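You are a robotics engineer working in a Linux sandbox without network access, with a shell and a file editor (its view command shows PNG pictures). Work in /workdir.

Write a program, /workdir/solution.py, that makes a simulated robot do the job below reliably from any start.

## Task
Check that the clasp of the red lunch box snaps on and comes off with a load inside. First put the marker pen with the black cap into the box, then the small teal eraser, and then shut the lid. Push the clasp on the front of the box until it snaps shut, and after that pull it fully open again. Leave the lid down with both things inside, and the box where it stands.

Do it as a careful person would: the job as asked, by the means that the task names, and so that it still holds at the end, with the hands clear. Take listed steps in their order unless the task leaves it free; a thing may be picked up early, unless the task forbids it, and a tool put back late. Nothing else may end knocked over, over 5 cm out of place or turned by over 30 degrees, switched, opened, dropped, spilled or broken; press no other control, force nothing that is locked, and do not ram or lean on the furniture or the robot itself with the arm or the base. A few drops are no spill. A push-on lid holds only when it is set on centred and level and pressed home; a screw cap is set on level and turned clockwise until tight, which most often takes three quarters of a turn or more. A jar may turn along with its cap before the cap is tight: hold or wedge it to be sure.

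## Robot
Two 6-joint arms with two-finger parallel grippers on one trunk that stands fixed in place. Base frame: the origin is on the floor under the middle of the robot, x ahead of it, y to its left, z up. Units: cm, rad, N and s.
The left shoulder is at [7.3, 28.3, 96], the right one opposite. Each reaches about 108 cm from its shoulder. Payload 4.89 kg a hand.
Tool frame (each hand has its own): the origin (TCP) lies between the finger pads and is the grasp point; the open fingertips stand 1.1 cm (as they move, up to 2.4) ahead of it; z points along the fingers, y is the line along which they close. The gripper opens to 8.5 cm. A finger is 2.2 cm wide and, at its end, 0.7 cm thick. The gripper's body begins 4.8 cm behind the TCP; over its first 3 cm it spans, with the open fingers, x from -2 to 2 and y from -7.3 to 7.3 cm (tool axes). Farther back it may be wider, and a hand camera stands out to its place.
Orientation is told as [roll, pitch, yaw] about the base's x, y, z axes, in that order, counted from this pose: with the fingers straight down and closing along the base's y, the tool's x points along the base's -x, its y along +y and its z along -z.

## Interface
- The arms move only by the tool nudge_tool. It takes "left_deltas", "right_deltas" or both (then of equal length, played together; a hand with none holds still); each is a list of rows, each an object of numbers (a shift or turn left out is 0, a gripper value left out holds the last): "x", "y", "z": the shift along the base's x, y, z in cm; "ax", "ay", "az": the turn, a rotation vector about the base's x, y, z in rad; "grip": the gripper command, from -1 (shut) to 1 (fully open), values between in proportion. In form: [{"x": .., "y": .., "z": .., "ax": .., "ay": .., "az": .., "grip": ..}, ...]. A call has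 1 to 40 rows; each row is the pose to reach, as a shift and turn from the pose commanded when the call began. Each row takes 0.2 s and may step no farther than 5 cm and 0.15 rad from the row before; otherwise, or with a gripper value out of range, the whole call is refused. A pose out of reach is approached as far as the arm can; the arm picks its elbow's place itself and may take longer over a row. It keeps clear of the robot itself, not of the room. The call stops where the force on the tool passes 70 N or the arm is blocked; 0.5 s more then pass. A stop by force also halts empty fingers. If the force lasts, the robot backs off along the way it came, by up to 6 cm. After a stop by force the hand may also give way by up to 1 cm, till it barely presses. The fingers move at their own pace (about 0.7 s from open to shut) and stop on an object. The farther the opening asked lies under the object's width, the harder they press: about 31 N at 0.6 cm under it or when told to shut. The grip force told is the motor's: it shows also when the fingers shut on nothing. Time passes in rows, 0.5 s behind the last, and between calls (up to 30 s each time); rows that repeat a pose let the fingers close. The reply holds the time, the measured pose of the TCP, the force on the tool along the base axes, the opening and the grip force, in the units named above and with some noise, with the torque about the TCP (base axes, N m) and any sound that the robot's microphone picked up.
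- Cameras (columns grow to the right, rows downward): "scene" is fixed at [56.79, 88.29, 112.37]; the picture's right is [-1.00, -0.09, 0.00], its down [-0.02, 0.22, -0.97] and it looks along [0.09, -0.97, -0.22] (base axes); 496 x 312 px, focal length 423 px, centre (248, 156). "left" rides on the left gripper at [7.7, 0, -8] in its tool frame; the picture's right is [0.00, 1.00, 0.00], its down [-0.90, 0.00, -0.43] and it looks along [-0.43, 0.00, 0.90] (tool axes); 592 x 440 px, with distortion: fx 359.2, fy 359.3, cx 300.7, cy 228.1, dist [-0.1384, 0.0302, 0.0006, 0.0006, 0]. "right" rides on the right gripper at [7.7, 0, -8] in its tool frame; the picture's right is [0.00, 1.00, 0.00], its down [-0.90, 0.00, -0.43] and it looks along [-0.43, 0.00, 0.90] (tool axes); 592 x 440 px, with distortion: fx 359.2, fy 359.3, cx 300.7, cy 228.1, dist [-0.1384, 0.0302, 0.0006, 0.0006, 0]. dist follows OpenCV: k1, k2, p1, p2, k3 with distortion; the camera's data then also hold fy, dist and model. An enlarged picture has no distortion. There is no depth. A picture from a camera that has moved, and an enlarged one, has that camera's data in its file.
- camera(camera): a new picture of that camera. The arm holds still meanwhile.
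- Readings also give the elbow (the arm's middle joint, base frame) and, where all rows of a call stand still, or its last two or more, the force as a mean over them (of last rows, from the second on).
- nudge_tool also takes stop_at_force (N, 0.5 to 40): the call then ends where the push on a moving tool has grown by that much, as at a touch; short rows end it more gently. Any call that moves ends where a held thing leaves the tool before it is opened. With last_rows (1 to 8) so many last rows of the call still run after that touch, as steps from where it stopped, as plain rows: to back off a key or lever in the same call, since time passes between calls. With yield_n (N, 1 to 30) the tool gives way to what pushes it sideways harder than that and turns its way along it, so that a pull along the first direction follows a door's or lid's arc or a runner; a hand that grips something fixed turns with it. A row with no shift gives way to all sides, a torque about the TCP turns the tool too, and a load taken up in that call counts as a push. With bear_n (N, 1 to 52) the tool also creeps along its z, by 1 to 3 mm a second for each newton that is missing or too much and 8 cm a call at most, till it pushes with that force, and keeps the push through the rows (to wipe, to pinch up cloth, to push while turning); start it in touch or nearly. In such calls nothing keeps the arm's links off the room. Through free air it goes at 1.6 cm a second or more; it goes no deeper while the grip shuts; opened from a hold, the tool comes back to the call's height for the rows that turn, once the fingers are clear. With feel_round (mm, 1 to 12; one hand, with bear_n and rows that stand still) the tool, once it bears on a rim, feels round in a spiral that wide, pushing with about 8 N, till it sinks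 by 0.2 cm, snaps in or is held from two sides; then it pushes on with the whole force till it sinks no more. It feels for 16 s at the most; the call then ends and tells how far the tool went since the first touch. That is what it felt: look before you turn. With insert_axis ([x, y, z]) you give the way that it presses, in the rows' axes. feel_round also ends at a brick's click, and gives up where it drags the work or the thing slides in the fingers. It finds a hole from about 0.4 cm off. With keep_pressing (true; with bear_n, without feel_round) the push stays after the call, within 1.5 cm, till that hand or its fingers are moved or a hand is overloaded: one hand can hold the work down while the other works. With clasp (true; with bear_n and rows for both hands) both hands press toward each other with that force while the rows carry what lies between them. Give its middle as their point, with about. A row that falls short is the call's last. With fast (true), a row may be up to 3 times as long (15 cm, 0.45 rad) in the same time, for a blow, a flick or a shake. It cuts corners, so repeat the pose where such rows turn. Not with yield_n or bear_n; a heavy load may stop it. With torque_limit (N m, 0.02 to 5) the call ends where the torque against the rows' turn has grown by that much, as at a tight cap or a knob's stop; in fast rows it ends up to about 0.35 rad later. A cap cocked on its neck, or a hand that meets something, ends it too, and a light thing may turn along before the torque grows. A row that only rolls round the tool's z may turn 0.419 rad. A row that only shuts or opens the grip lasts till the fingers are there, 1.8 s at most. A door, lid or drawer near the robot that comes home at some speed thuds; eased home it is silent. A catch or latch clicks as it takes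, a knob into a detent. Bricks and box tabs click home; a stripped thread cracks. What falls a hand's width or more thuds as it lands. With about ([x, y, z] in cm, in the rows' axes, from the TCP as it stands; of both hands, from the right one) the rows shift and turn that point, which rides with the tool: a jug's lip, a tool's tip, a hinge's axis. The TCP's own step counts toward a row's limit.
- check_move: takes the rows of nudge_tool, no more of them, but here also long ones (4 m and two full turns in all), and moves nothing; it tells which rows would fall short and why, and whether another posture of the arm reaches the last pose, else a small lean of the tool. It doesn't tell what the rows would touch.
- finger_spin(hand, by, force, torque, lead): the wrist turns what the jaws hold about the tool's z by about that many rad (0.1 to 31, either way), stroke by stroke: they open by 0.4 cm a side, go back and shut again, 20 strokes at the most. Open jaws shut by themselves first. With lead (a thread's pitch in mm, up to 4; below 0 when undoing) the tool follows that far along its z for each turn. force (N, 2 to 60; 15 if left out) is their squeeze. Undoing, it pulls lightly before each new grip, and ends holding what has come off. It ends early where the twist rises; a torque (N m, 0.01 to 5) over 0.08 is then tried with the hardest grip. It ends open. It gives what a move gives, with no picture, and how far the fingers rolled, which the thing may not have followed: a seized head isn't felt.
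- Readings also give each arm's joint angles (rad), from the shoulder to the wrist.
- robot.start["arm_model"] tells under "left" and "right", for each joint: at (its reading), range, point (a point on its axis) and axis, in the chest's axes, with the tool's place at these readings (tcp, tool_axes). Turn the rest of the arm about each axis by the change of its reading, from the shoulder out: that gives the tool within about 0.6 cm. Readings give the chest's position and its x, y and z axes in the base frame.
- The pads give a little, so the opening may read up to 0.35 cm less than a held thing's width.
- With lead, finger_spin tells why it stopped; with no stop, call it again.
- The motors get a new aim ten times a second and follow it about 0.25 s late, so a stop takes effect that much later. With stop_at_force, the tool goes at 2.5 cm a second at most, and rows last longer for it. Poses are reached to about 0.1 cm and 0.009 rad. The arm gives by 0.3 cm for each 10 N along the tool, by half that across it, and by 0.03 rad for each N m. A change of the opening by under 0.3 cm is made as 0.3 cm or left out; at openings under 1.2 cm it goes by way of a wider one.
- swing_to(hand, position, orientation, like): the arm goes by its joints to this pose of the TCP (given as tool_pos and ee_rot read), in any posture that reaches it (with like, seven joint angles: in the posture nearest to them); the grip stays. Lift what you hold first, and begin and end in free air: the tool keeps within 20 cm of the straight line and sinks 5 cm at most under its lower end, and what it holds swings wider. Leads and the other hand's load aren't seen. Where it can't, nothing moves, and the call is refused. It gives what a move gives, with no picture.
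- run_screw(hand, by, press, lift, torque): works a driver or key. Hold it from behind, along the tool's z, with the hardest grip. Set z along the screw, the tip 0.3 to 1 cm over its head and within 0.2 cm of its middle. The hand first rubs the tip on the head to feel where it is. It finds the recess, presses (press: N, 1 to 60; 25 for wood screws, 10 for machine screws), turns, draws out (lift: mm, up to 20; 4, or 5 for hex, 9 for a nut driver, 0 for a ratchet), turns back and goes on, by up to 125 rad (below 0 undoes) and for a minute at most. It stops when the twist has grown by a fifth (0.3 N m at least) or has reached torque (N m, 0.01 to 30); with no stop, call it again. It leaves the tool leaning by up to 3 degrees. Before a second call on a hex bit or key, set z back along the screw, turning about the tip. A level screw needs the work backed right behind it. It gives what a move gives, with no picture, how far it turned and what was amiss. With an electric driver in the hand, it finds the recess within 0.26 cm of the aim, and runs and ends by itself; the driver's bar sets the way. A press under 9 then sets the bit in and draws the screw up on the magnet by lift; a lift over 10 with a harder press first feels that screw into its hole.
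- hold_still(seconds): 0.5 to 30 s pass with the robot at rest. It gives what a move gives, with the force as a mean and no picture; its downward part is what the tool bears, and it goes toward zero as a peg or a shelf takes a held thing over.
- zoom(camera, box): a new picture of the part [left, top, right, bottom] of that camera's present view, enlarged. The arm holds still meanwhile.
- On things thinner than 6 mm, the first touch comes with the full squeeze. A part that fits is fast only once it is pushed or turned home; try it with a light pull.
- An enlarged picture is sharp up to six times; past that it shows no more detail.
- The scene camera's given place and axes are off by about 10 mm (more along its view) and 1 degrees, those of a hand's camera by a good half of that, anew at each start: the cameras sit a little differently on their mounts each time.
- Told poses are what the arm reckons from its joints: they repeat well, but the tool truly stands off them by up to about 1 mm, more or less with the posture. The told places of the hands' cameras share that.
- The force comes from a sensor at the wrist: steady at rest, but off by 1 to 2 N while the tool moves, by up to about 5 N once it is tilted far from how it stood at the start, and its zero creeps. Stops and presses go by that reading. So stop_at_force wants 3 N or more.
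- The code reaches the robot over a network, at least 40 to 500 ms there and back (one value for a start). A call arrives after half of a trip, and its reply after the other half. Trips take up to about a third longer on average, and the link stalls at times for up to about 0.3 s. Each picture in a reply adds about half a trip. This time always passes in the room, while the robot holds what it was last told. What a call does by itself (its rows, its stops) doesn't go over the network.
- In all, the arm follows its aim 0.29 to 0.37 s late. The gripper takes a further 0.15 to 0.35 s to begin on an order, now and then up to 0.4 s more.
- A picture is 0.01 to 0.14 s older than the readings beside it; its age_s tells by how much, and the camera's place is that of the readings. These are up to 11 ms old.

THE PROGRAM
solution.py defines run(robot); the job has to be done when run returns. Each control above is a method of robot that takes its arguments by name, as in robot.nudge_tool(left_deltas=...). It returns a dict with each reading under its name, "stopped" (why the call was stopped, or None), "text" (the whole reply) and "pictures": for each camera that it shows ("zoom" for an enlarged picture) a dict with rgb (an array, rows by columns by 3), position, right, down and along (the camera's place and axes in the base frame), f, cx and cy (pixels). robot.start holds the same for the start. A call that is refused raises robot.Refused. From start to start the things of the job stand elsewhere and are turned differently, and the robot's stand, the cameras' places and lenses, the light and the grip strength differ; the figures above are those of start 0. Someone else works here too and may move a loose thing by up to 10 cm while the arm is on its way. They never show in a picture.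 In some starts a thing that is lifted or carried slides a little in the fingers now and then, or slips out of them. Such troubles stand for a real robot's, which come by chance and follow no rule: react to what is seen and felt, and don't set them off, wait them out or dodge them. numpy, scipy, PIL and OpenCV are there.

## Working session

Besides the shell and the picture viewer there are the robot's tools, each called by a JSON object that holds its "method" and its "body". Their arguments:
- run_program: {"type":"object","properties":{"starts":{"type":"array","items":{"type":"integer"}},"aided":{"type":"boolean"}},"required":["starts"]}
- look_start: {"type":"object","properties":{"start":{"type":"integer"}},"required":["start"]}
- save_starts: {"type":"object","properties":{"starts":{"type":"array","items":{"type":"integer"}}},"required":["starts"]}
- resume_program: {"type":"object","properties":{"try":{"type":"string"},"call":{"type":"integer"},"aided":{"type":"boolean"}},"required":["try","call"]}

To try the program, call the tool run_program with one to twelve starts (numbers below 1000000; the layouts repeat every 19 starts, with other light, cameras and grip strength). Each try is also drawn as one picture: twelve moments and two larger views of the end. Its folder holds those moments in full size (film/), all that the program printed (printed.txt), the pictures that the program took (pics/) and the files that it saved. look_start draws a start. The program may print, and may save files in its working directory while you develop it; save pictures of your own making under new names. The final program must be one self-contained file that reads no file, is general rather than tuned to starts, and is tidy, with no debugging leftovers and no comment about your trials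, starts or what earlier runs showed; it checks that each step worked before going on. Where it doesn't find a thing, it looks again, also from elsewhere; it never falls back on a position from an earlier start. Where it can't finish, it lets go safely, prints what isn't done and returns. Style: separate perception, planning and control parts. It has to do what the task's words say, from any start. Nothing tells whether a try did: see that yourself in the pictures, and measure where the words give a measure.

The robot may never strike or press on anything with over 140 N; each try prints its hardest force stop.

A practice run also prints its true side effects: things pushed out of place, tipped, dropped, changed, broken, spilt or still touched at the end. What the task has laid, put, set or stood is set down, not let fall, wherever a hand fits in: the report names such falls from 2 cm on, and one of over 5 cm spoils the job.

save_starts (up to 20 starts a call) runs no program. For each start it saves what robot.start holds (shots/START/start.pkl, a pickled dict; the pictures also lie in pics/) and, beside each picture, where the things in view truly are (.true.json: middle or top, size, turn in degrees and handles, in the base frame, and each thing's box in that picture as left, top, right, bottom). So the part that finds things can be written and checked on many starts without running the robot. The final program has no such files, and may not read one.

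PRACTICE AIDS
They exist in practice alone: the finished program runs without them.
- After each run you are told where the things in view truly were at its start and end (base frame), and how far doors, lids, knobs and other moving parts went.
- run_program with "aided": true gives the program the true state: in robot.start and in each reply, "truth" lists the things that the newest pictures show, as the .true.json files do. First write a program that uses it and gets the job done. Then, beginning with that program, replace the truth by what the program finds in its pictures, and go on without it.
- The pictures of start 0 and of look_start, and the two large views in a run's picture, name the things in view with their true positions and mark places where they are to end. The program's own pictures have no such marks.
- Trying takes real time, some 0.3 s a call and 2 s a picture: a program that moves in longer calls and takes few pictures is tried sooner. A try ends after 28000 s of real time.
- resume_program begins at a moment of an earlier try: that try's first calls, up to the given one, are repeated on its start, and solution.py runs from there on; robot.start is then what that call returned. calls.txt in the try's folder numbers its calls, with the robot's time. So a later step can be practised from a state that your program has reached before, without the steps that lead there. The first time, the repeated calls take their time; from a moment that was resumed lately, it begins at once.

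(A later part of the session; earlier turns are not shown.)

View /workdir/tmp/m_scene.png

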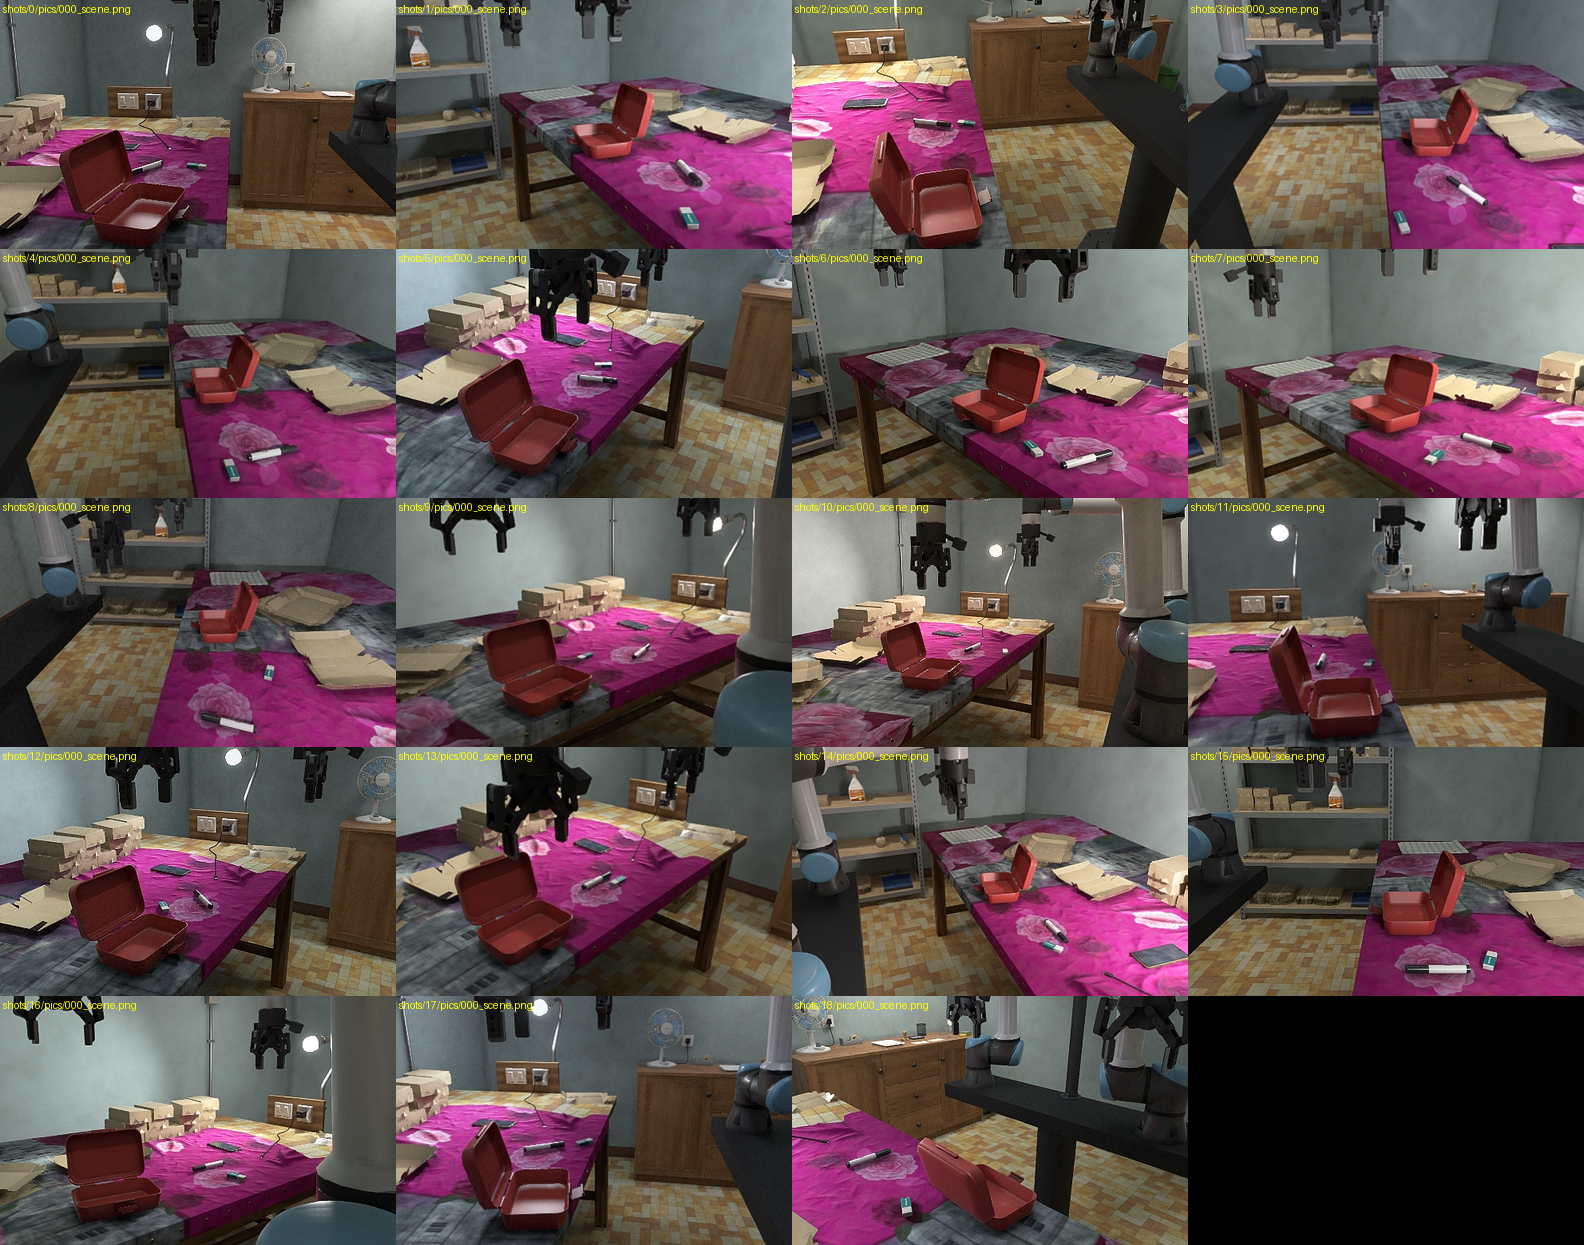

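View /workdir/tmp/m_left.png

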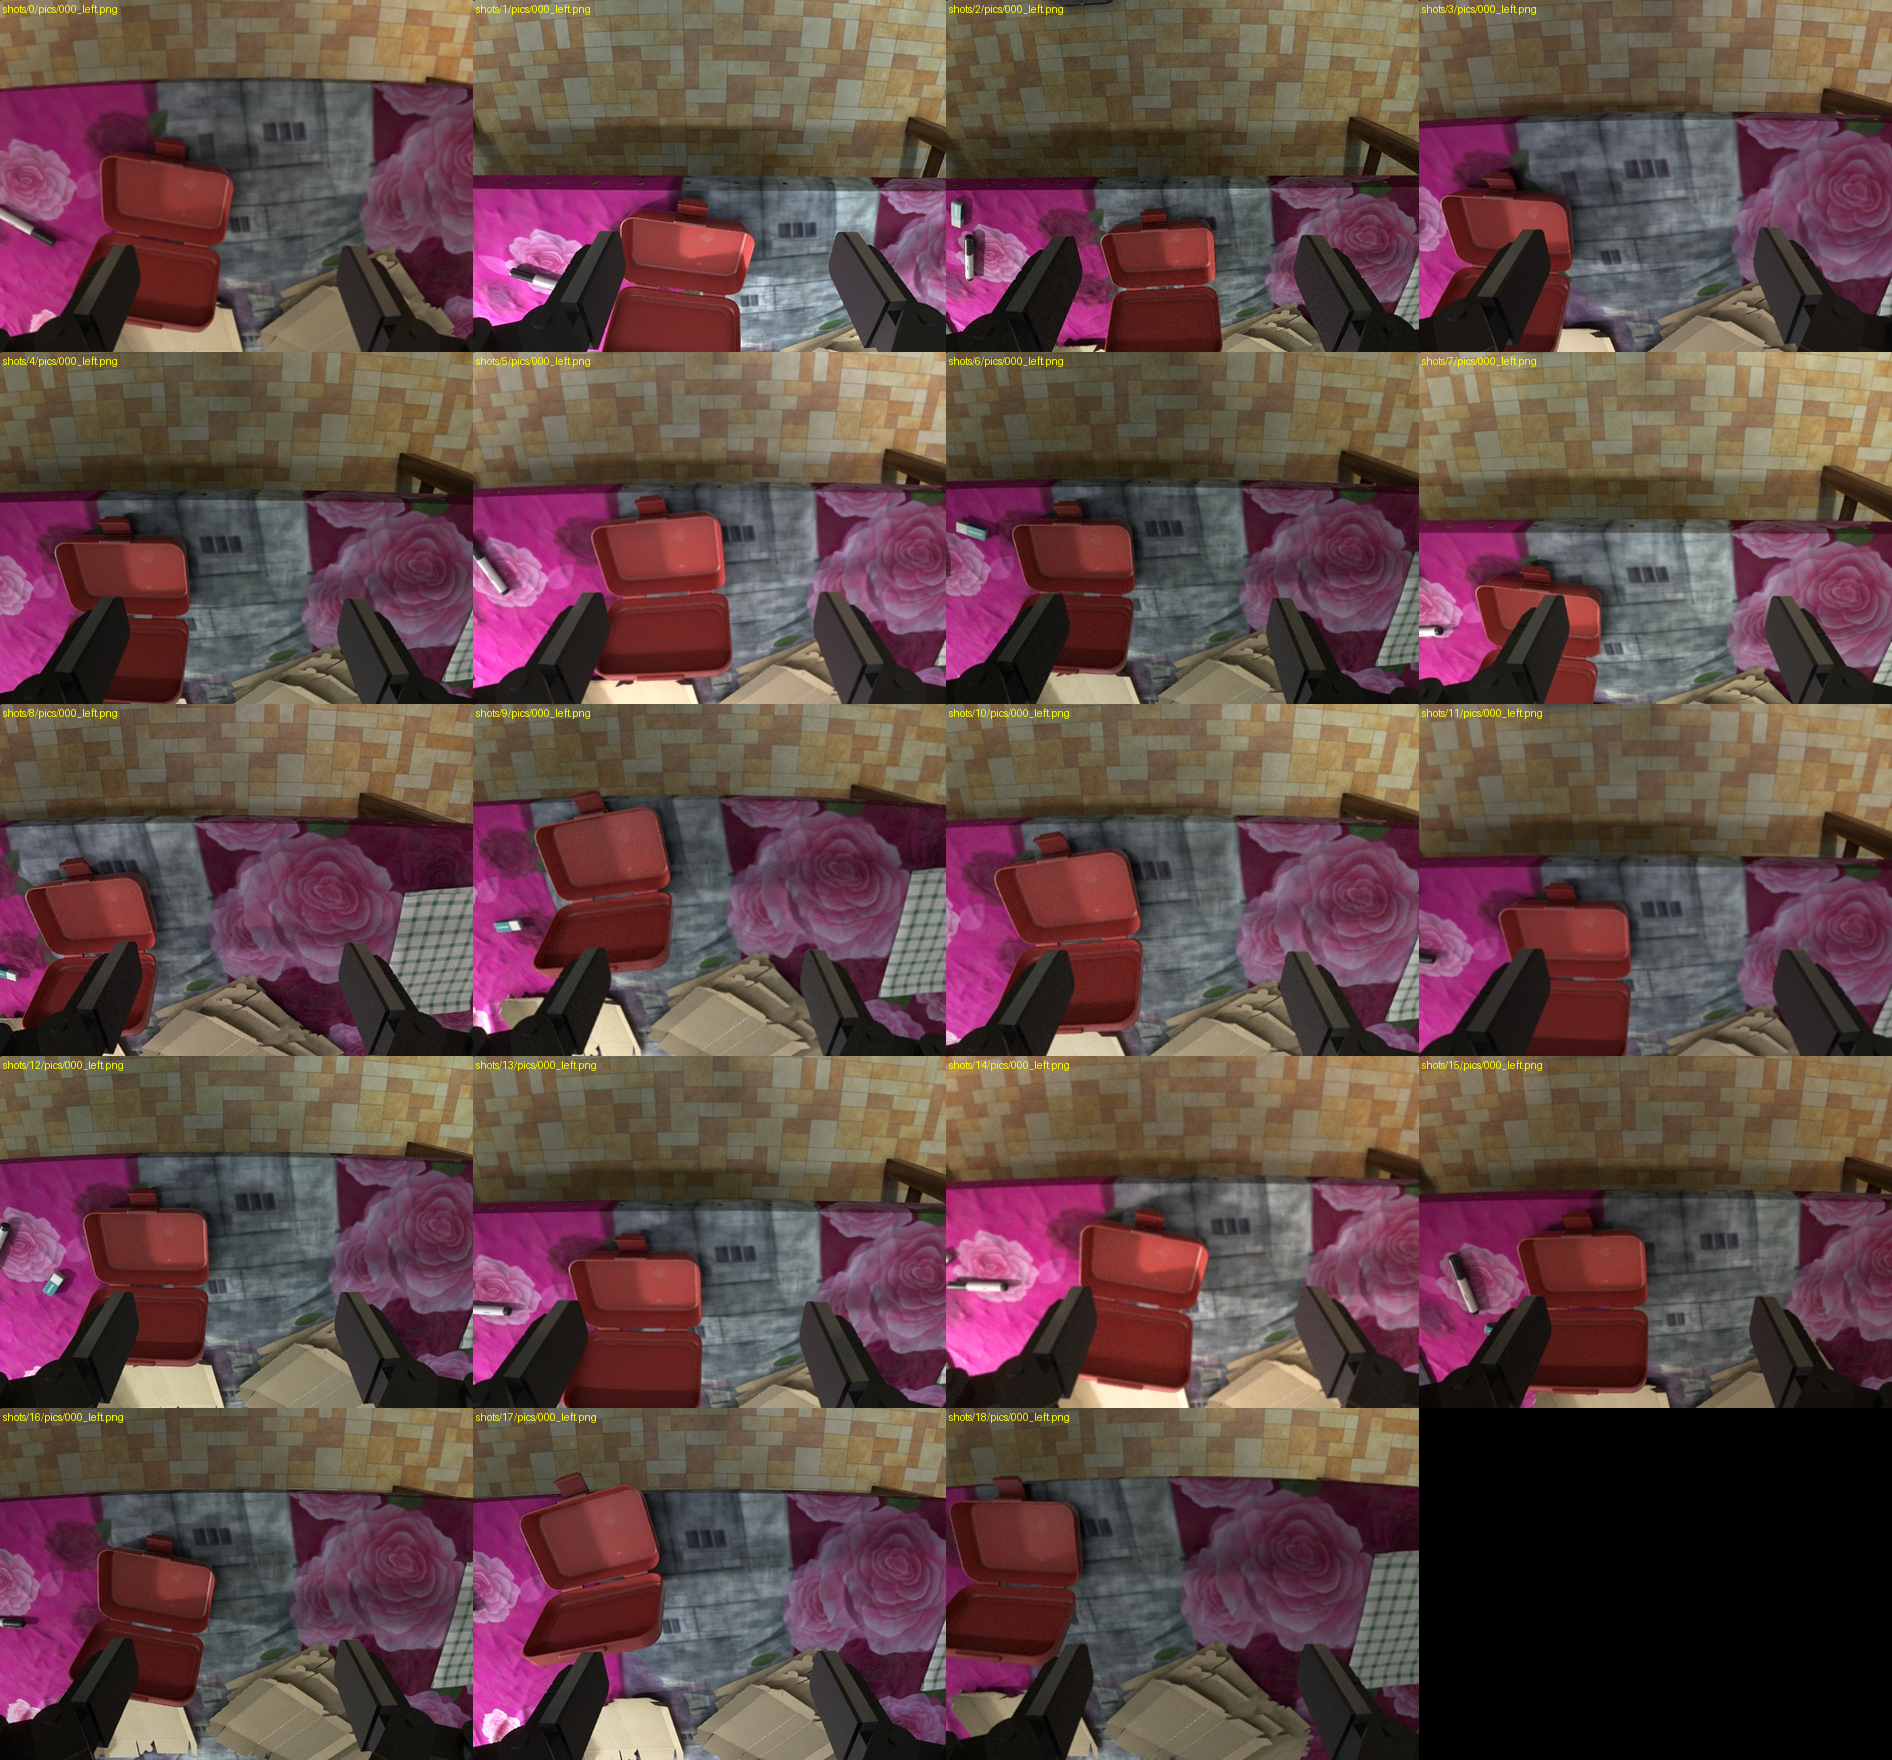

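View /workdir/tmp/m_right.png

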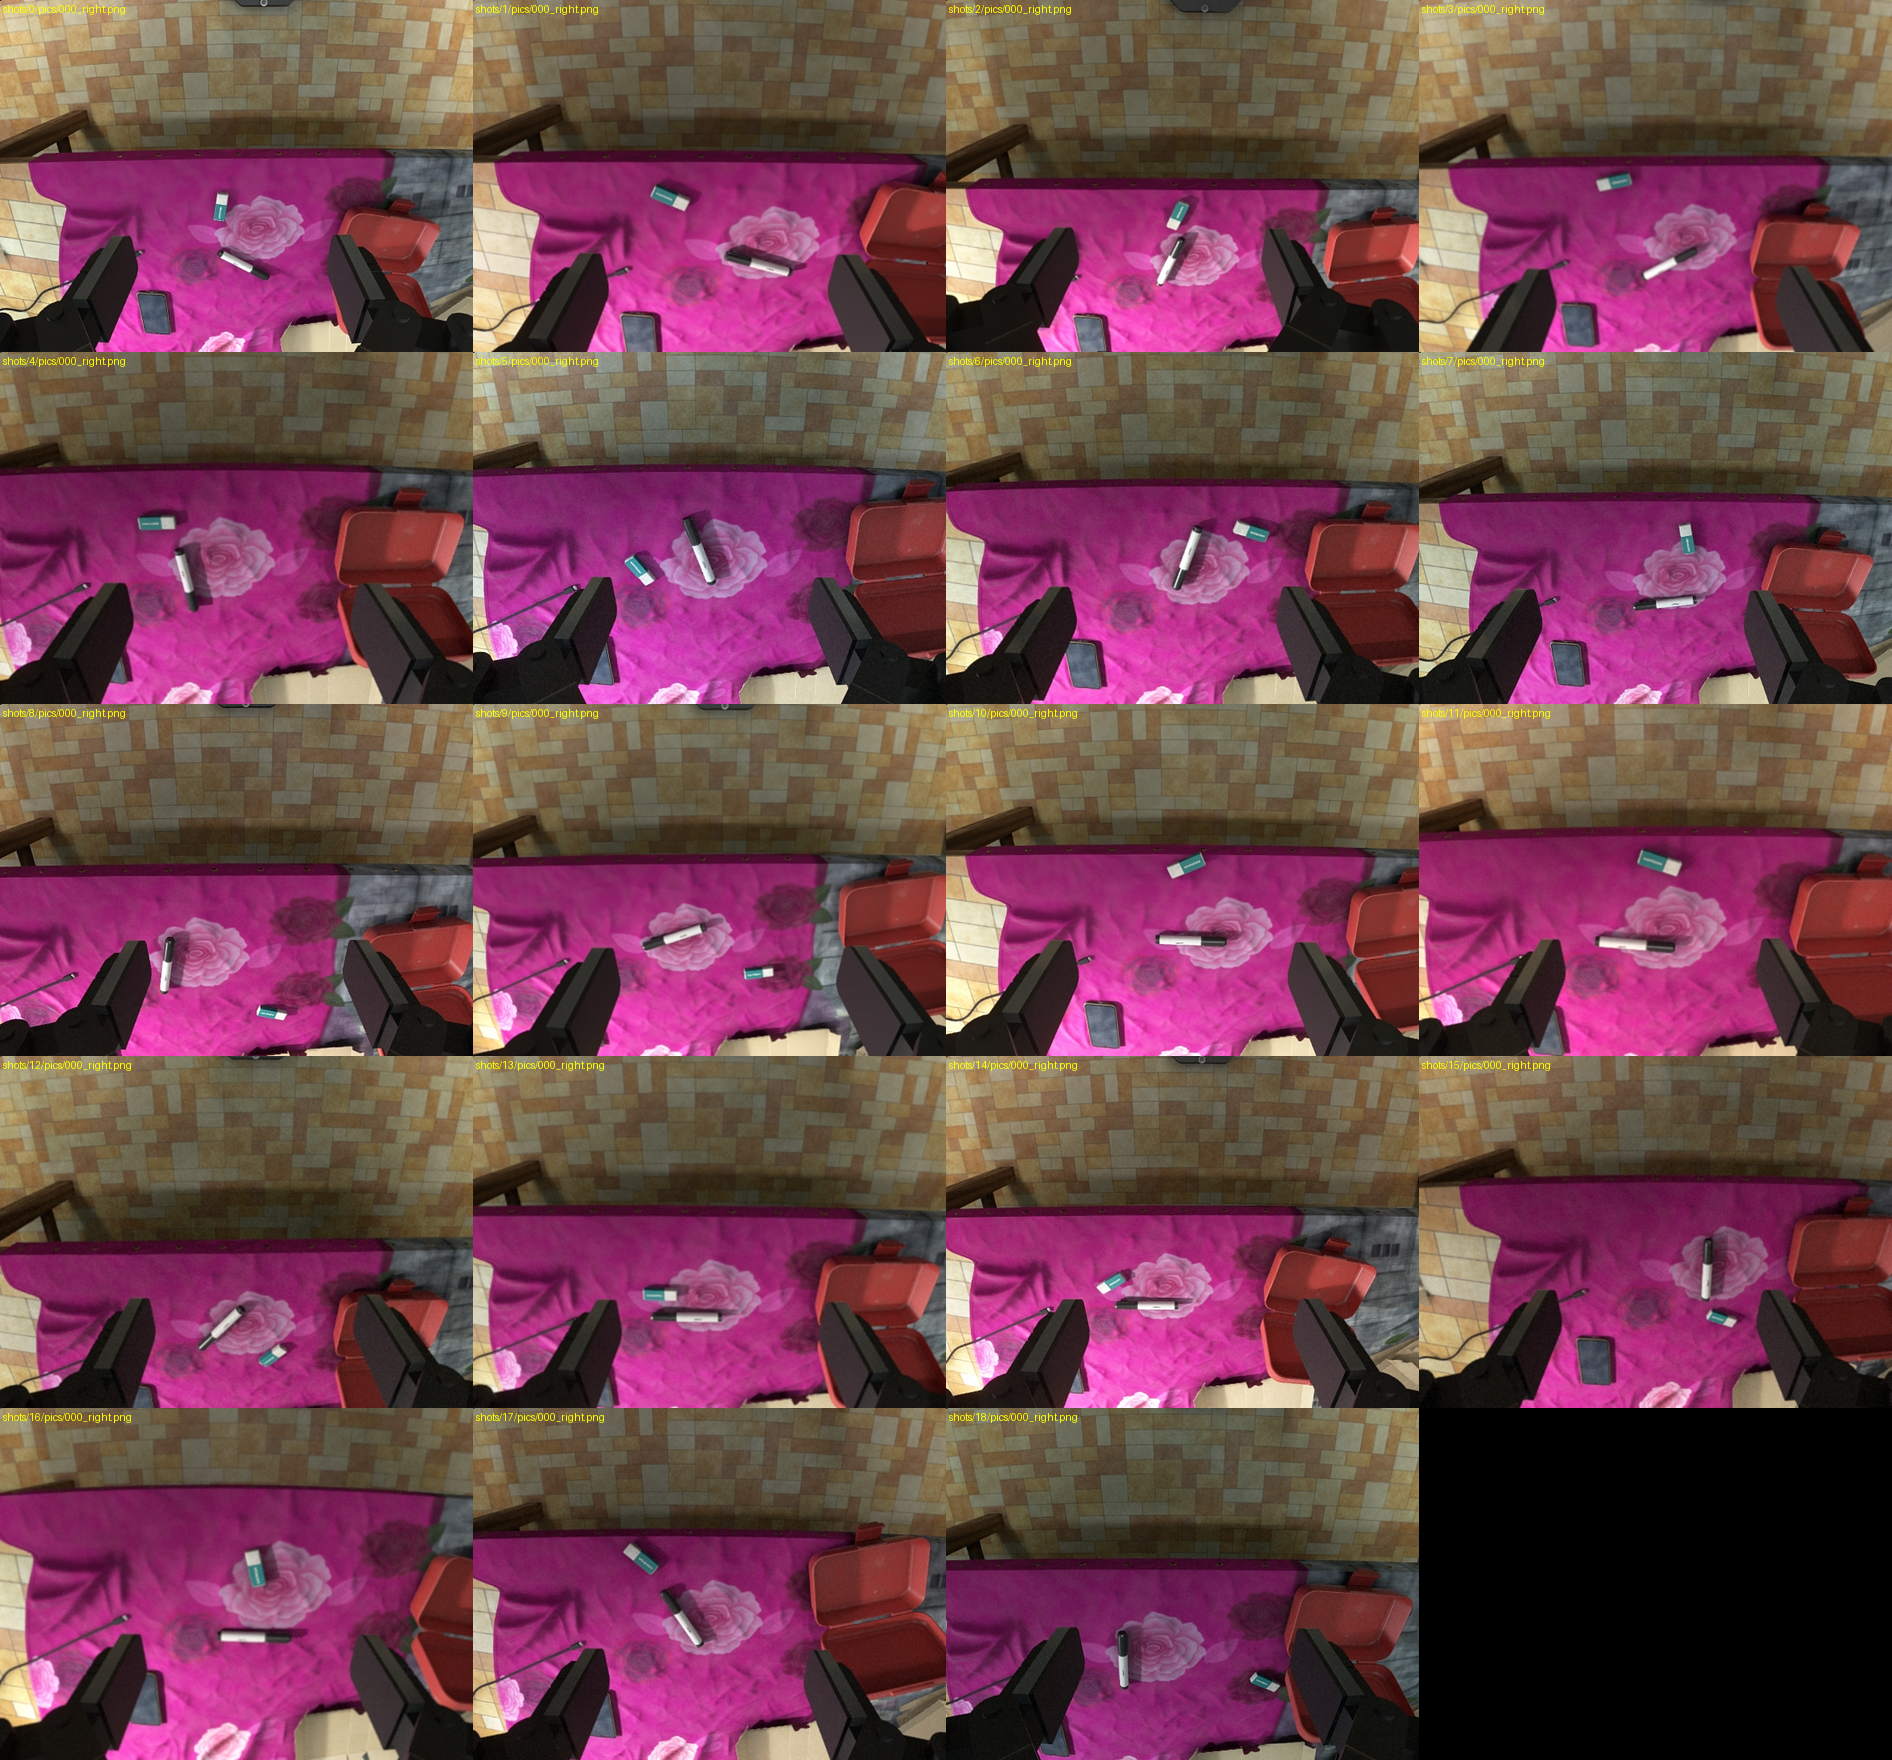

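```bash
cd /workdir; cat > tmp/tab.py <<'E'
import json,pickle,sys,glob
for i in sorted(int(p.split('/')[1]) for p in glob.glob('shots/*')):
    T={}
    for c in ('scene','left','right'):
        for t in json.load(open(f'shots/{i}/pics/000_{c}.true.json'))['things']:
            T.setdefault(t['name'],t).setdefault('cams',[]).append(c[0])
    s=pickle.load(open(f'shots/{i}/start.pkl','rb'))
    print(i,'L',s['left_tool_pos'],s['left_ee_rot'],'R',s['right_tool_pos'],'chest',s['chest position'])
    for n,t in sorted(T.items()):
        print('    ',n,{k:v for k,v in t.items() if k not in('name','box','moves','tilt')})
E
python3 tmp/tab.py | sed "s/'//g"
```

```text
0 L [61.49, 33.83, 111.56] [0.0, 0.0, 0.0] R [46.49, -9.58, 118.39] chest [-0.0, 0.0, 95.99]
     eraser {centre: [68.1, -13.6, 76.6], size: [6.2, 2.2, 1.2], yaw: 170.0, foot_top_z: [76.0, 77.2], cams: [s, l, r]}
     lunch box {centre: [76.1, 21.5, 78.1], size: [21.0, 13.8, 4.3], yaw: -100.0, foot_top_z: [76.0, 80.3], cams: [s, l, r]}
     lunch box clasp {centre: [67.5, 23.1, 78.8], handles: [[66.0, 23.4, 78.7]], axis: [-0.18, -0.98, 0.0], pivot: [69.1, 22.8, 78.8], now: 70.1, shut_open: [0.0, 80.0], cams: [s, l, r]}
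     lunch box lid {centre: [87.1, 19.5, 87.0], handles: [[87.3, 19.4, 94.1]], axis: [0.18, 0.98, 0.0], pivot: [83.1, 20.2, 80.4], now: 105.0, shut_open: [0.0, 105.0], cams: [s, l, r]}
     marker pen {centre: [83.6, -9.1, 76.9], size: [13.5, 2.0, 1.8], yaw: 56.0, foot_top_z: [76.0, 77.8], cams: [s, l, r]}
1 L [49.37, 26.53, 107.95] [0.0, 0.0, 0.0] R [53.72, -15.86, 111.4] chest [0.01, 0.01, 96.0]
     eraser {centre: [69.0, -23.0, 76.6], size: [6.2, 2.2, 1.2], yaw: 64.0, foot_top_z: [76.0, 77.2], cams: [s, l, r]}
     lunch box {centre: [73.3, 21.6, 78.1], size: [21.0, 13.8, 4.3], yaw: -99.0, foot_top_z: [76.0, 80.3], cams: [s, l, r]}
     lunch box clasp {centre: [64.7, 22.9, 78.8], handles: [[63.1, 23.2, 78.7]], axis: [-0.15, -0.99, 0.0], pivot: [66.3, 22.7, 78.8], now: 70.1, shut_open: [0.0, 80.0], cams: [s, l, r]}
     lunch box lid {centre: [84.4, 19.9, 87.0], handles: [[84.6, 19.8, 94.1]], axis: [0.15, 0.99, 0.0], pivot: [80.3, 20.5, 80.4], now: 105.0, shut_open: [0.0, 105.0], cams: [s, l, r]}
     marker pen {centre: [82.9, -7.2, 76.9], size: [13.5, 2.0, 1.8], yaw: -109.0, foot_top_z: [76.0, 77.8], cams: [s, l, r]}
2 L [46.32, 38.61, 114.62] [0.0, 0.0, 0.0] R [46.65, -8.48, 116.15] chest [0.01, -0.0, 95.99]
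     eraser {centre: [68.2, -9.2, 76.6], size: [6.2, 2.2, 1.2], yaw: -24.0, foot_top_z: [76.0, 77.2], cams: [s, l, r]}
     lunch box {centre: [75.9, 33.1, 78.1], size: [21.0, 13.8, 4.3], yaw: -86.0, foot_top_z: [76.0, 80.3], cams: [s, l, r]}
     lunch box clasp {centre: [67.2, 32.4, 78.8], handles: [[65.6, 32.3, 78.7]], axis: [0.08, -1.0, 0.0], pivot: [68.8, 32.5, 78.8], now: 70.1, shut_open: [0.0, 80.0], cams: [s, l, r]}
     lunch box lid {centre: [87.0, 34.0, 87.0], handles: [[87.2, 34.0, 94.1]], axis: [-0.08, 1.0, 0.0], pivot: [83.0, 33.7, 80.4], now: 105.0, shut_open: [0.0, 105.0], cams: [s, l, r]}
     marker pen {centre: [79.9, -10.8, 76.9], size: [13.5, 2.0, 1.8], yaw: 158.0, foot_top_z: [76.0, 77.8], cams: [s, l, r]}
3 L [60.77, 32.06, 108.61] [0.0, 0.0, 0.0] R [51.64, -21.78, 118.04] chest [0.01, 0.0, 96.0]
     eraser {centre: [65.7, -30.3, 76.6], size: [6.2, 2.2, 1.2], yaw: -78.0, foot_top_z: [76.0, 77.2], cams: [s, l, r]}
     lunch box {centre: [80.1, 7.7, 78.2], size: [21.0, 13.8, 4.3], yaw: -94.0, foot_top_z: [76.0, 80.3], cams: [s, l, r]}
     lunch box clasp {centre: [71.4, 8.3, 78.8], handles: [[69.8, 8.4, 78.7]], axis: [-0.07, -1.0, 0.0], pivot: [73.0, 8.2, 78.8], now: 70.1, shut_open: [0.0, 80.0], cams: [s, l, r]}
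     lunch box lid {centre: [91.3, 6.9, 87.0], handles: [[91.5, 6.9, 94.1]], axis: [0.07, 1.0, 0.0], pivot: [87.2, 7.2, 80.4], now: 105.0, shut_open: [0.0, 105.0], cams: [s, l, r]}
     marker pen {centre: [85.1, -20.0, 76.9], size: [13.5, 2.0, 1.8], yaw: 124.0, foot_top_z: [76.0, 77.8], cams: [s, l, r]}
4 L [51.66, 33.28, 109.69] [0.0, 0.0, 0.0] R [54.7, -12.28, 113.43] chest [-0.01, 0.01, 95.99]
     eraser {centre: [66.6, -26.2, 76.6], size: [6.2, 2.2, 1.2], yaw: 91.0, foot_top_z: [76.0, 77.2], cams: [s, l, r]}
     lunch box {centre: [70.0, 15.0, 78.1], size: [21.0, 13.8, 4.3], yaw: -90.0, foot_top_z: [76.0, 80.3], cams: [s, l, r]}
     lunch box clasp {centre: [61.3, 15.0, 78.8], handles: [[59.7, 15.0, 78.7]], axis: [0.0, -1.0, 0.0], pivot: [62.9, 15.0, 78.8], now: 70.1, shut_open: [0.0, 80.0], cams: [s, l, r]}
     lunch box lid {centre: [81.2, 15.0, 87.0], handles: [[81.4, 15.0, 94.1]], axis: [0.0, 1.0, 0.0], pivot: [77.1, 15.0, 80.4], now: 105.0, shut_open: [0.0, 105.0], cams: [s, l, r]}
     marker pen {centre: [78.4, -22.1, 76.9], size: [13.5, 2.0, 1.8], yaw: 8.0, foot_top_z: [76.0, 77.8], cams: [s, l, r]}
5 L [51.83, 31.89, 112.72] [0.0, 0.0, 0.0] R [54.97, -10.92, 111.73] chest [-0.01, 0.01, 95.99]
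     eraser {centre: [75.8, -24.0, 76.6], size: [6.2, 2.2, 1.2], yaw: 33.0, foot_top_z: [76.0, 77.2], cams: [s, l, r]}
     lunch box {centre: [68.1, 23.1, 78.1], size: [21.0, 13.8, 4.3], yaw: -85.0, foot_top_z: [76.0, 80.3], cams: [s, l, r]}
     lunch box clasp {centre: [59.4, 22.3, 78.8], handles: [[57.9, 22.1, 78.7]], axis: [0.1, -1.0, 0.0], pivot: [61.0, 22.4, 78.8], now: 70.1, shut_open: [0.0, 80.0], cams: [s, l, r]}
     lunch box lid {centre: [79.2, 24.2, 87.0], handles: [[79.4, 24.2, 94.1]], axis: [-0.1, 1.0, 0.0], pivot: [75.2, 23.8, 80.4], now: 105.0, shut_open: [0.0, 105.0], cams: [s, l, r]}
     marker pen {centre: [71.8, -12.9, 76.9], size: [13.5, 2.0, 1.8], yaw: -162.0, foot_top_z: [76.0, 77.8], cams: [s, l, r]}
6 L [52.53, 33.97, 114.22] [0.0, 0.0, 0.0] R [52.8, -18.84, 115.08] chest [0.02, -0.0, 96.0]
     eraser {centre: [66.0, -6.5, 76.6], size: [6.2, 2.2, 1.2], yaw: -108.0, foot_top_z: [76.0, 77.2], cams: [s, l, r]}
     lunch box {centre: [70.0, 15.0, 78.1], size: [21.0, 13.8, 4.3], yaw: -90.0, foot_top_z: [76.0, 80.3], cams: [s, l, r]}
     lunch box clasp {centre: [61.3, 15.0, 78.8], handles: [[59.7, 15.0, 78.7]], axis: [0.0, -1.0, 0.0], pivot: [62.9, 15.0, 78.8], now: 70.1, shut_open: [0.0, 80.0], cams: [s, l, r]}
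     lunch box lid {centre: [81.2, 15.0, 87.0], handles: [[81.4, 15.0, 94.1]], axis: [0.0, 1.0, 0.0], pivot: [77.1, 15.0, 80.4], now: 105.0, shut_open: [0.0, 105.0], cams: [s, l, r]}
     marker pen {centre: [71.5, -18.2, 76.9], size: [13.5, 2.0, 1.8], yaw: -18.0, foot_top_z: [76.0, 77.8], cams: [s, l, r]}
7 L [52.42, 38.03, 107.65] [0.001, 0.0, -0.002] R [53.81, -15.81, 117.81] chest [-0.0, 0.0, 96.0]
     eraser {centre: [70.2, -9.6, 76.6], size: [6.2, 2.2, 1.2], yaw: -169.0, foot_top_z: [76.0, 77.2], cams: [s, l, r]}
     lunch box {centre: [77.9, 17.2, 78.1], size: [21.0, 13.8, 4.3], yaw: -96.0, foot_top_z: [76.0, 80.3], cams: [s, l, r]}
     lunch box clasp {centre: [69.2, 18.1, 78.8], handles: [[67.7, 18.2, 78.7]], axis: [-0.1, -0.99, 0.0], pivot: [70.8, 17.9, 78.8], now: 70.1, shut_open: [0.0, 80.0], cams: [s, l, r]}
     lunch box lid {centre: [89.0, 16.0, 87.0], handles: [[89.2, 16.0, 94.1]], axis: [0.1, 0.99, 0.0], pivot: [85.0, 16.5, 80.4], now: 105.0, shut_open: [0.0, 105.0], cams: [s, l, r]}
     marker pen {centre: [85.3, -13.6, 76.9], size: [13.5, 2.0, 1.8], yaw: -82.0, foot_top_z: [76.0, 77.8], cams: [s, l, r]}
8 L [55.76, 55.78, 111.38] [0.0, 0.0, 0.0] R [47.38, -2.04, 110.91] chest [0.01, -0.02, 96.01]
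     eraser {centre: [89.7, 4.2, 76.6], size: [6.2, 2.2, 1.2], yaw: 73.0, foot_top_z: [76.0, 77.2], cams: [s, l, r]}
     lunch box {centre: [73.1, 30.7, 78.1], size: [21.0, 13.8, 4.3], yaw: -84.0, foot_top_z: [76.0, 80.3], cams: [s, l, r]}
     lunch box clasp {centre: [64.5, 29.7, 78.8], handles: [[62.9, 29.5, 78.7]], axis: [0.11, -0.99, 0.0], pivot: [66.0, 29.9, 78.8], now: 70.1, shut_open: [0.0, 80.0], cams: [s, l, r]}
     lunch box lid {centre: [84.2, 31.9, 87.0], handles: [[84.4, 32.0, 94.1]], axis: [-0.11, 0.99, 0.0], pivot: [80.2, 31.5, 80.4], now: 105.0, shut_open: [0.0, 105.0], cams: [s, l, r]}
     marker pen {centre: [76.6, -16.6, 76.9], size: [13.5, 2.0, 1.8], yaw: 167.0, foot_top_z: [76.0, 77.8], cams: [s, l, r]}
9 L [59.0, 47.48, 114.62] [-0.001, 0.002, 0.0] R [47.21, -4.35, 116.99] chest [-0.0, -0.0, 96.02]
     eraser {centre: [82.6, 4.7, 76.6], size: [6.2, 2.2, 1.2], yaw: 98.0, foot_top_z: [76.0, 77.2], cams: [s, l, r]}
     lunch box {centre: [66.4, 29.6, 78.1], size: [21.0, 13.8, 4.3], yaw: -81.0, foot_top_z: [76.0, 80.3], cams: [s, l, r]}
     lunch box clasp {centre: [57.8, 28.2, 78.8], handles: [[56.2, 28.0, 78.7]], axis: [0.15, -0.99, 0.0], pivot: [59.4, 28.5, 78.8], now: 70.1, shut_open: [0.0, 80.0], cams: [s, l, r]}
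     lunch box lid {centre: [77.5, 31.3, 87.0], handles: [[77.7, 31.3, 94.1]], axis: [-0.15, 0.99, 0.0], pivot: [73.4, 30.7, 80.4], now: 105.0, shut_open: [0.0, 105.0], cams: [s, l, r]}
     marker pen {centre: [73.0, -13.0, 76.9], size: [13.5, 2.0, 1.8], yaw: -69.0, foot_top_z: [76.0, 77.8], cams: [s, l, r]}
10 L [61.18, 46.0, 109.65] [0.0, 0.0, 0.0] R [54.55, -12.83, 114.2] chest [0.0, 0.01, 95.99]
     eraser {centre: [64.7, -12.9, 76.6], size: [6.2, 2.2, 1.2], yaw: -65.0, foot_top_z: [76.0, 77.2], cams: [s, l, r]}
     lunch box {centre: [74.0, 28.4, 78.1], size: [21.0, 13.8, 4.3], yaw: -82.0, foot_top_z: [76.0, 80.3], cams: [s, l, r]}
     lunch box clasp {centre: [65.4, 27.2, 78.8], handles: [[63.8, 27.0, 78.7]], axis: [0.14, -0.99, 0.0], pivot: [66.9, 27.4, 78.8], now: 70.1, shut_open: [0.0, 80.0], cams: [s, l, r]}
     lunch box lid {centre: [85.1, 29.9, 87.0], handles: [[85.3, 29.9, 94.1]], axis: [-0.14, 0.99, 0.0], pivot: [81.0, 29.4, 80.4], now: 105.0, shut_open: [0.0, 105.0], cams: [s, l, r]}
     marker pen {centre: [80.0, -11.9, 76.9], size: [13.5, 2.0, 1.8], yaw: 89.0, foot_top_z: [76.0, 77.8], cams: [s, l, r]}
11 L [48.78, 35.23, 110.71] [0.001, 0.0, 0.0] R [54.65, -12.43, 107.68] chest [-0.01, 0.0, 96.01]
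     eraser {centre: [61.8, -12.3, 76.6], size: [6.2, 2.2, 1.2], yaw: 70.0, foot_top_z: [76.0, 77.2], cams: [s, l, r]}
     lunch box {centre: [70.0, 20.0, 78.1], size: [21.0, 13.8, 4.3], yaw: -90.0, foot_top_z: [76.0, 80.3], cams: [s, l, r]}
     lunch box clasp {centre: [61.3, 20.0, 78.8], handles: [[59.7, 20.0, 78.7]], axis: [0.0, -1.0, 0.0], pivot: [62.9, 20.0, 78.8], now: 70.1, shut_open: [0.0, 80.0], cams: [s, l, r]}
     lunch box lid {centre: [81.2, 20.0, 87.0], handles: [[81.4, 20.0, 94.1]], axis: [0.0, 1.0, 0.0], pivot: [77.1, 20.0, 80.4], now: 105.0, shut_open: [0.0, 105.0], cams: [s, l, r]}
     marker pen {centre: [76.6, -16.5, 76.9], size: [13.5, 2.0, 1.8], yaw: 84.0, foot_top_z: [76.0, 77.8], cams: [s, l, r]}
12 L [63.23, 37.69, 114.51] [0.0, 0.0, 0.0] R [47.01, -6.35, 111.78] chest [0.01, -0.02, 95.99]
     eraser {centre: [87.5, -0.2, 76.6], size: [6.2, 2.2, 1.2], yaw: 137.0, foot_top_z: [76.0, 77.2], cams: [s, l, r]}
     lunch box {centre: [77.8, 22.2, 78.1], size: [21.0, 13.8, 4.3], yaw: -91.0, foot_top_z: [76.0, 80.3], cams: [s, l, r]}
     lunch box clasp {centre: [69.1, 22.3, 78.8], handles: [[67.5, 22.3, 78.7]], axis: [-0.01, -1.0, 0.0], pivot: [70.7, 22.3, 78.8], now: 70.1, shut_open: [0.0, 80.0], cams: [s, l, r]}
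     lunch box lid {centre: [89.0, 22.1, 87.0], handles: [[89.2, 22.1, 94.1]], axis: [0.01, 1.0, 0.0], pivot: [84.9, 22.1, 80.4], now: 105.0, shut_open: [0.0, 105.0], cams: [s, l, r]}
     marker pen {centre: [79.4, -11.1, 76.9], size: [13.5, 2.0, 1.8], yaw: -40.0, foot_top_z: [76.0, 77.8], cams: [s, l, r]}
13 L [54.98, 25.92, 110.12] [-0.002, 0.001, -0.002] R [54.06, -14.85, 111.41] chest [0.01, 0.0, 95.99]
     eraser {centre: [78.0, -24.7, 76.6], size: [6.2, 2.2, 1.2], yaw: 89.0, foot_top_z: [76.0, 77.2], cams: [s, l, r]}
     lunch box {centre: [76.0, 14.5, 78.1], size: [21.0, 13.8, 4.3], yaw: -90.0, foot_top_z: [76.0, 80.3], cams: [s, l, r]}
     lunch box clasp {centre: [67.3, 14.4, 78.8], handles: [[65.7, 14.4, 78.7]], axis: [0.01, -1.0, 0.0], pivot: [68.9, 14.4, 78.8], now: 70.1, shut_open: [0.0, 80.0], cams: [s, l, r]}
     lunch box lid {centre: [87.2, 14.6, 87.0], handles: [[87.4, 14.6, 94.1]], axis: [-0.01, 1.0, 0.0], pivot: [83.1, 14.5, 80.4], now: 105.0, shut_open: [0.0, 105.0], cams: [s, l, r]}
     marker pen {centre: [83.0, -20.0, 76.9], size: [13.5, 2.0, 1.8], yaw: -90.0, foot_top_z: [76.0, 77.8], cams: [s, l, r]}
14 L [53.36, 28.66, 112.7] [0.0, -0.002, 0.0] R [46.98, -6.4, 118.23] chest [-0.01, -0.0, 96.0]
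     eraser {centre: [72.6, -22.1, 76.6], size: [6.2, 2.2, 1.2], yaw: -57.0, foot_top_z: [76.0, 77.2], cams: [s, l, r]}
     lunch box {centre: [71.7, 20.4, 78.1], size: [21.0, 13.8, 4.3], yaw: -101.0, foot_top_z: [76.0, 80.3], cams: [s, l, r]}
     lunch box clasp {centre: [63.2, 22.1, 78.8], handles: [[61.6, 22.4, 78.7]], axis: [-0.2, -0.98, 0.0], pivot: [64.7, 21.8, 78.8], now: 70.1, shut_open: [0.0, 80.0], cams: [s, l, r]}
     lunch box lid {centre: [82.7, 18.2, 87.0], handles: [[82.9, 18.1, 94.1]], axis: [0.2, 0.98, 0.0], pivot: [78.7, 19.0, 80.4], now: 105.0, shut_open: [0.0, 105.0], cams: [s, l, r]}
     marker pen {centre: [78.0, -15.0, 76.9], size: [13.5, 2.0, 1.8], yaw: -90.0, foot_top_z: [76.0, 77.8], cams: [s, l, r]}
15 L [51.85, 29.93, 112.12] [0.0, 0.0, 0.0] R [53.36, -17.32, 115.06] chest [0.01, -0.01, 96.01]
     eraser {centre: [87.0, -4.0, 76.6], size: [6.2, 2.2, 1.2], yaw: 67.0, foot_top_z: [76.0, 77.2], cams: [s, l, r]}
     lunch box {centre: [69.6, 17.7, 78.2], size: [21.0, 13.8, 4.3], yaw: -88.0, foot_top_z: [76.0, 80.3], cams: [s, l, r]}
     lunch box clasp {centre: [60.9, 17.4, 78.8], handles: [[59.3, 17.4, 78.7]], axis: [0.03, -1.0, 0.0], pivot: [62.5, 17.5, 78.8], now: 70.1, shut_open: [0.0, 80.0], cams: [s, l, r]}
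     lunch box lid {centre: [80.8, 18.1, 87.0], handles: [[81.0, 18.1, 94.1]], axis: [-0.03, 1.0, 0.0], pivot: [76.7, 17.9, 80.4], now: 105.0, shut_open: [0.0, 105.0], cams: [s, l, r]}
     marker pen {centre: [74.9, -8.0, 76.9], size: [13.5, 2.0, 1.8], yaw: -178.0, foot_top_z: [76.0, 77.8], cams: [s, l, r]}
16 L [60.1, 40.81, 117.34] [0.0, 0.0, 0.0] R [60.37, -16.66, 112.03] chest [0.02, -0.01, 95.99]
     eraser {centre: [70.4, -14.3, 76.6], size: [6.2, 2.2, 1.2], yaw: -167.0, foot_top_z: [76.0, 77.2], cams: [s, l, r]}
     lunch box {centre: [74.8, 25.1, 78.1], size: [21.0, 13.8, 4.3], yaw: -101.0, foot_top_z: [76.0, 80.3], cams: [s, l, r]}
     lunch box clasp {centre: [66.3, 26.8, 78.8], handles: [[64.7, 27.1, 78.7]], axis: [-0.2, -0.98, 0.0], pivot: [67.8, 26.5, 78.8], now: 70.1, shut_open: [0.0, 80.0], cams: [s, l, r]}
     lunch box lid {centre: [85.8, 22.9, 87.0], handles: [[86.0, 22.9, 94.1]], axis: [0.2, 0.98, 0.0], pivot: [81.8, 23.7, 80.4], now: 105.0, shut_open: [0.0, 105.0], cams: [s, l, r]}
     marker pen {centre: [83.9, -14.1, 76.9], size: [13.5, 2.0, 1.8], yaw: 88.0, foot_top_z: [76.0, 77.8], cams: [s, l, r]}
17 L [60.53, 31.4, 115.62] [0.002, 0.002, 0.0] R [53.61, -16.2, 115.16] chest [-0.0, -0.0, 96.01]
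     eraser {centre: [61.7, -28.0, 76.6], size: [6.2, 2.2, 1.2], yaw: -132.0, foot_top_z: [76.0, 77.2], cams: [s, l, r]}
     lunch box {centre: [64.6, 12.0, 78.1], size: [21.0, 13.8, 4.3], yaw: -77.0, foot_top_z: [76.0, 80.3], cams: [s, l, r]}
     lunch box clasp {centre: [56.1, 10.1, 78.8], handles: [[54.6, 9.7, 78.7]], axis: [0.22, -0.98, 0.0], pivot: [57.7, 10.4, 78.8], now: 70.1, shut_open: [0.0, 80.0], cams: [s, l, r]}
     lunch box lid {centre: [75.5, 14.5, 87.0], handles: [[75.7, 14.5, 94.1]], axis: [-0.22, 0.98, 0.0], pivot: [71.5, 13.6, 80.4], now: 105.0, shut_open: [0.0, 105.0], cams: [s, l, r]}
     marker pen {centre: [73.6, -21.1, 76.9], size: [13.5, 2.0, 1.8], yaw: -150.0, foot_top_z: [76.0, 77.8], cams: [s, l, r]}
18 L [62.08, 51.74, 114.54] [0.0, 0.0, 0.0] R [47.17, -4.7, 111.96] chest [-0.02, 0.0, 96.0]
     eraser {centre: [82.2, 11.6, 76.6], size: [6.2, 2.2, 1.2], yaw: 61.0, foot_top_z: [76.0, 77.2], cams: [s, l, r]}
     lunch box {centre: [66.9, 23.8, 78.1], size: [21.0, 13.8, 4.3], yaw: -94.0, foot_top_z: [76.0, 80.3], cams: [s, l, r]}
     lunch box clasp {centre: [58.2, 24.4, 78.8], handles: [[56.6, 24.5, 78.7]], axis: [-0.06, -1.0, 0.0], pivot: [59.8, 24.3, 78.8], now: 70.1, shut_open: [0.0, 80.0], cams: [s, l, r]}
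     lunch box lid {centre: [78.1, 23.1, 87.0], handles: [[78.3, 23.1, 94.1]], axis: [0.06, 1.0, 0.0], pivot: [74.0, 23.3, 80.4], now: 105.0, shut_open: [0.0, 105.0], cams: [s, l, r]}
     marker pen {centre: [76.6, -16.7, 76.9], size: [13.5, 2.0, 1.8], yaw: 176.0, foot_top_z: [76.0, 77.8], cams: [s, l, r]}
```

```bash
cd /workdir; cat > tmp/base.py <<'E'
import numpy as np, pickle, time
from scipy.spatial.transform import Rotation as Rot
from PIL import Image
R0=np.diag([-1.,1.,-1.])
def rot(v): return Rot.from_rotvec(v).as_matrix()
def Rz(a): return rot([0,0,a])
def Ry(a): return rot([0,a,0])
def Rx(a): return rot([a,0,0])
class Bot:
    def __init__(s,robot): s.r=robot; s.last=robot.start; s.n=0
    def pose(s,h):
        return np.array(s.last[h+'_tool_pos'],float), Rot.from_euler('xyz',s.last[h+'_ee_rot']).as_matrix()@R0
    def rows(s,h,p,R,grip=None,step=4.0,astep=0.13):
        p0,Rc=s.pose(h)
        d=np.array(p)-p0; w=Rot.from_matrix(R@Rc.T).as_rotvec()
        n=max(1,int(np.ceil(max(np.linalg.norm(d)/step,np.linalg.norm(w)/astep))))
        out=[]
        for i in range(1,n+1):
            t=i/n
            r=dict(zip(('x','y','z','ax','ay','az'),map(float,np.r_[d*t,w*t])))
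            if grip is not None: r['grip']=grip
            out.append(r)
        return out
    def go(s,h,p,R,grip=None,step=4.0,**k):
        rows=s.rows(h,p,R,grip,step)
        s.last=s.r.nudge_tool(**{h+'_deltas':rows},**k)
        print(h,'goal',np.round(p,2),'at',s.last[h+'_tool_pos'],s.last[h+'_ee_rot'],'F',s.last[h+'_wrist_force'],'stop',s.last['stopped'],'t',s.last['time_s'],list(s.last.get('pictures',{})))
        return s.last
    def shot(s,h,name,box=None):
        r=s.r.camera(camera=h) if box is None else s.r.zoom(camera=h,box=box)
        p=r['pictures'][h if box is None else 'zoom']
        p=dict(p)
        Image.fromarray(np.asarray(p['rgb'])).save(name+'.png')
        p['truth']=r.get('truth')
        pickle.dump(p,open(name+'.pkl','wb'))
        return p
def truth(r):
    return {t['name']:t for t in (r['truth'] if isinstance(r['truth'],list) else r['truth']['things'])}
def look(cam,target,yaw,pitch):
    pass
E
cat tmp/base.py > solution.py; cat >> solution.py <<'E'
def run(robot):
    b=Bot(robot)
    print(robot.start['truth'])
    T=truth(robot.start)
    c=np.array(T['lunch box']['centre']); c[2]=76
    ax=np.array(T['lunch box lid']['axis']); yaw=np.arctan2(-ax[0],ax[1])
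    B=Rz(yaw)
    def at(u,v,z): return c+B@np.array([u,v,z])
    def campose(cam,tgt,side=0):
        # camera at cam looking at tgt
        al=(tgt-cam)/np.linalg.norm(tgt-cam)
        hz=al.copy(); hz[2]=0; hz/=np.linalg.norm(hz)
        y=np.cross([0,0,1],hz)
        a=np.arcsin(0.43)
        dn=np.cross(al,y)
        z=np.cos(a)*al-np.sin(a)*dn
        R=np.c_[np.cross(y,z),y,z]
        return cam-R@np.array([7.7,0,-8]),R
    r=b.go('left',at(-8,0,30),B@R0)
    print(r['text']); print(r.keys())
    b.shot('left','a0')
    b.go('left',at(-14,0,18),B@R0)
    b.shot('left','a1')
    b.go('left',at(-10,0,12),B@R0)
    b.shot('left','a2')
    p=b.shot('left','a3',[200,120,400,270])
    print({k:v for k,v in p.items() if k!='rgb'})
    b.go('left',at(-18,0,14),B@R0)
    b.go('left',at(-18,0,6),B@Ry(-0.6)@R0)
    b.shot('left','a4')
    b.go('left',at(-18,0,14),B@R0)
    b.go('left',at(-12,14,14),B@Rz(-np.pi/2)@R0)
    b.go('left',at(-11,18,6),B@Rz(-np.pi/2)@Rot.from_rotvec([0,-0.7,0]).as_matrix()@R0)
    b.shot('left','a5')
    p=b.shot('left','a6',[200,120,400,270])
    b.go('left',at(-11,24,16),B@Rz(-np.pi/2)@Rot.from_rotvec([0,-0.7,0]).as_matrix()@R0)
    b.go('left',at(5,28,14),B@Rz(-np.pi/2)@Rot.from_rotvec([0,-0.7,0]).as_matrix()@R0)
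    b.shot('left','a7')
E
```

```text
(no output)
```

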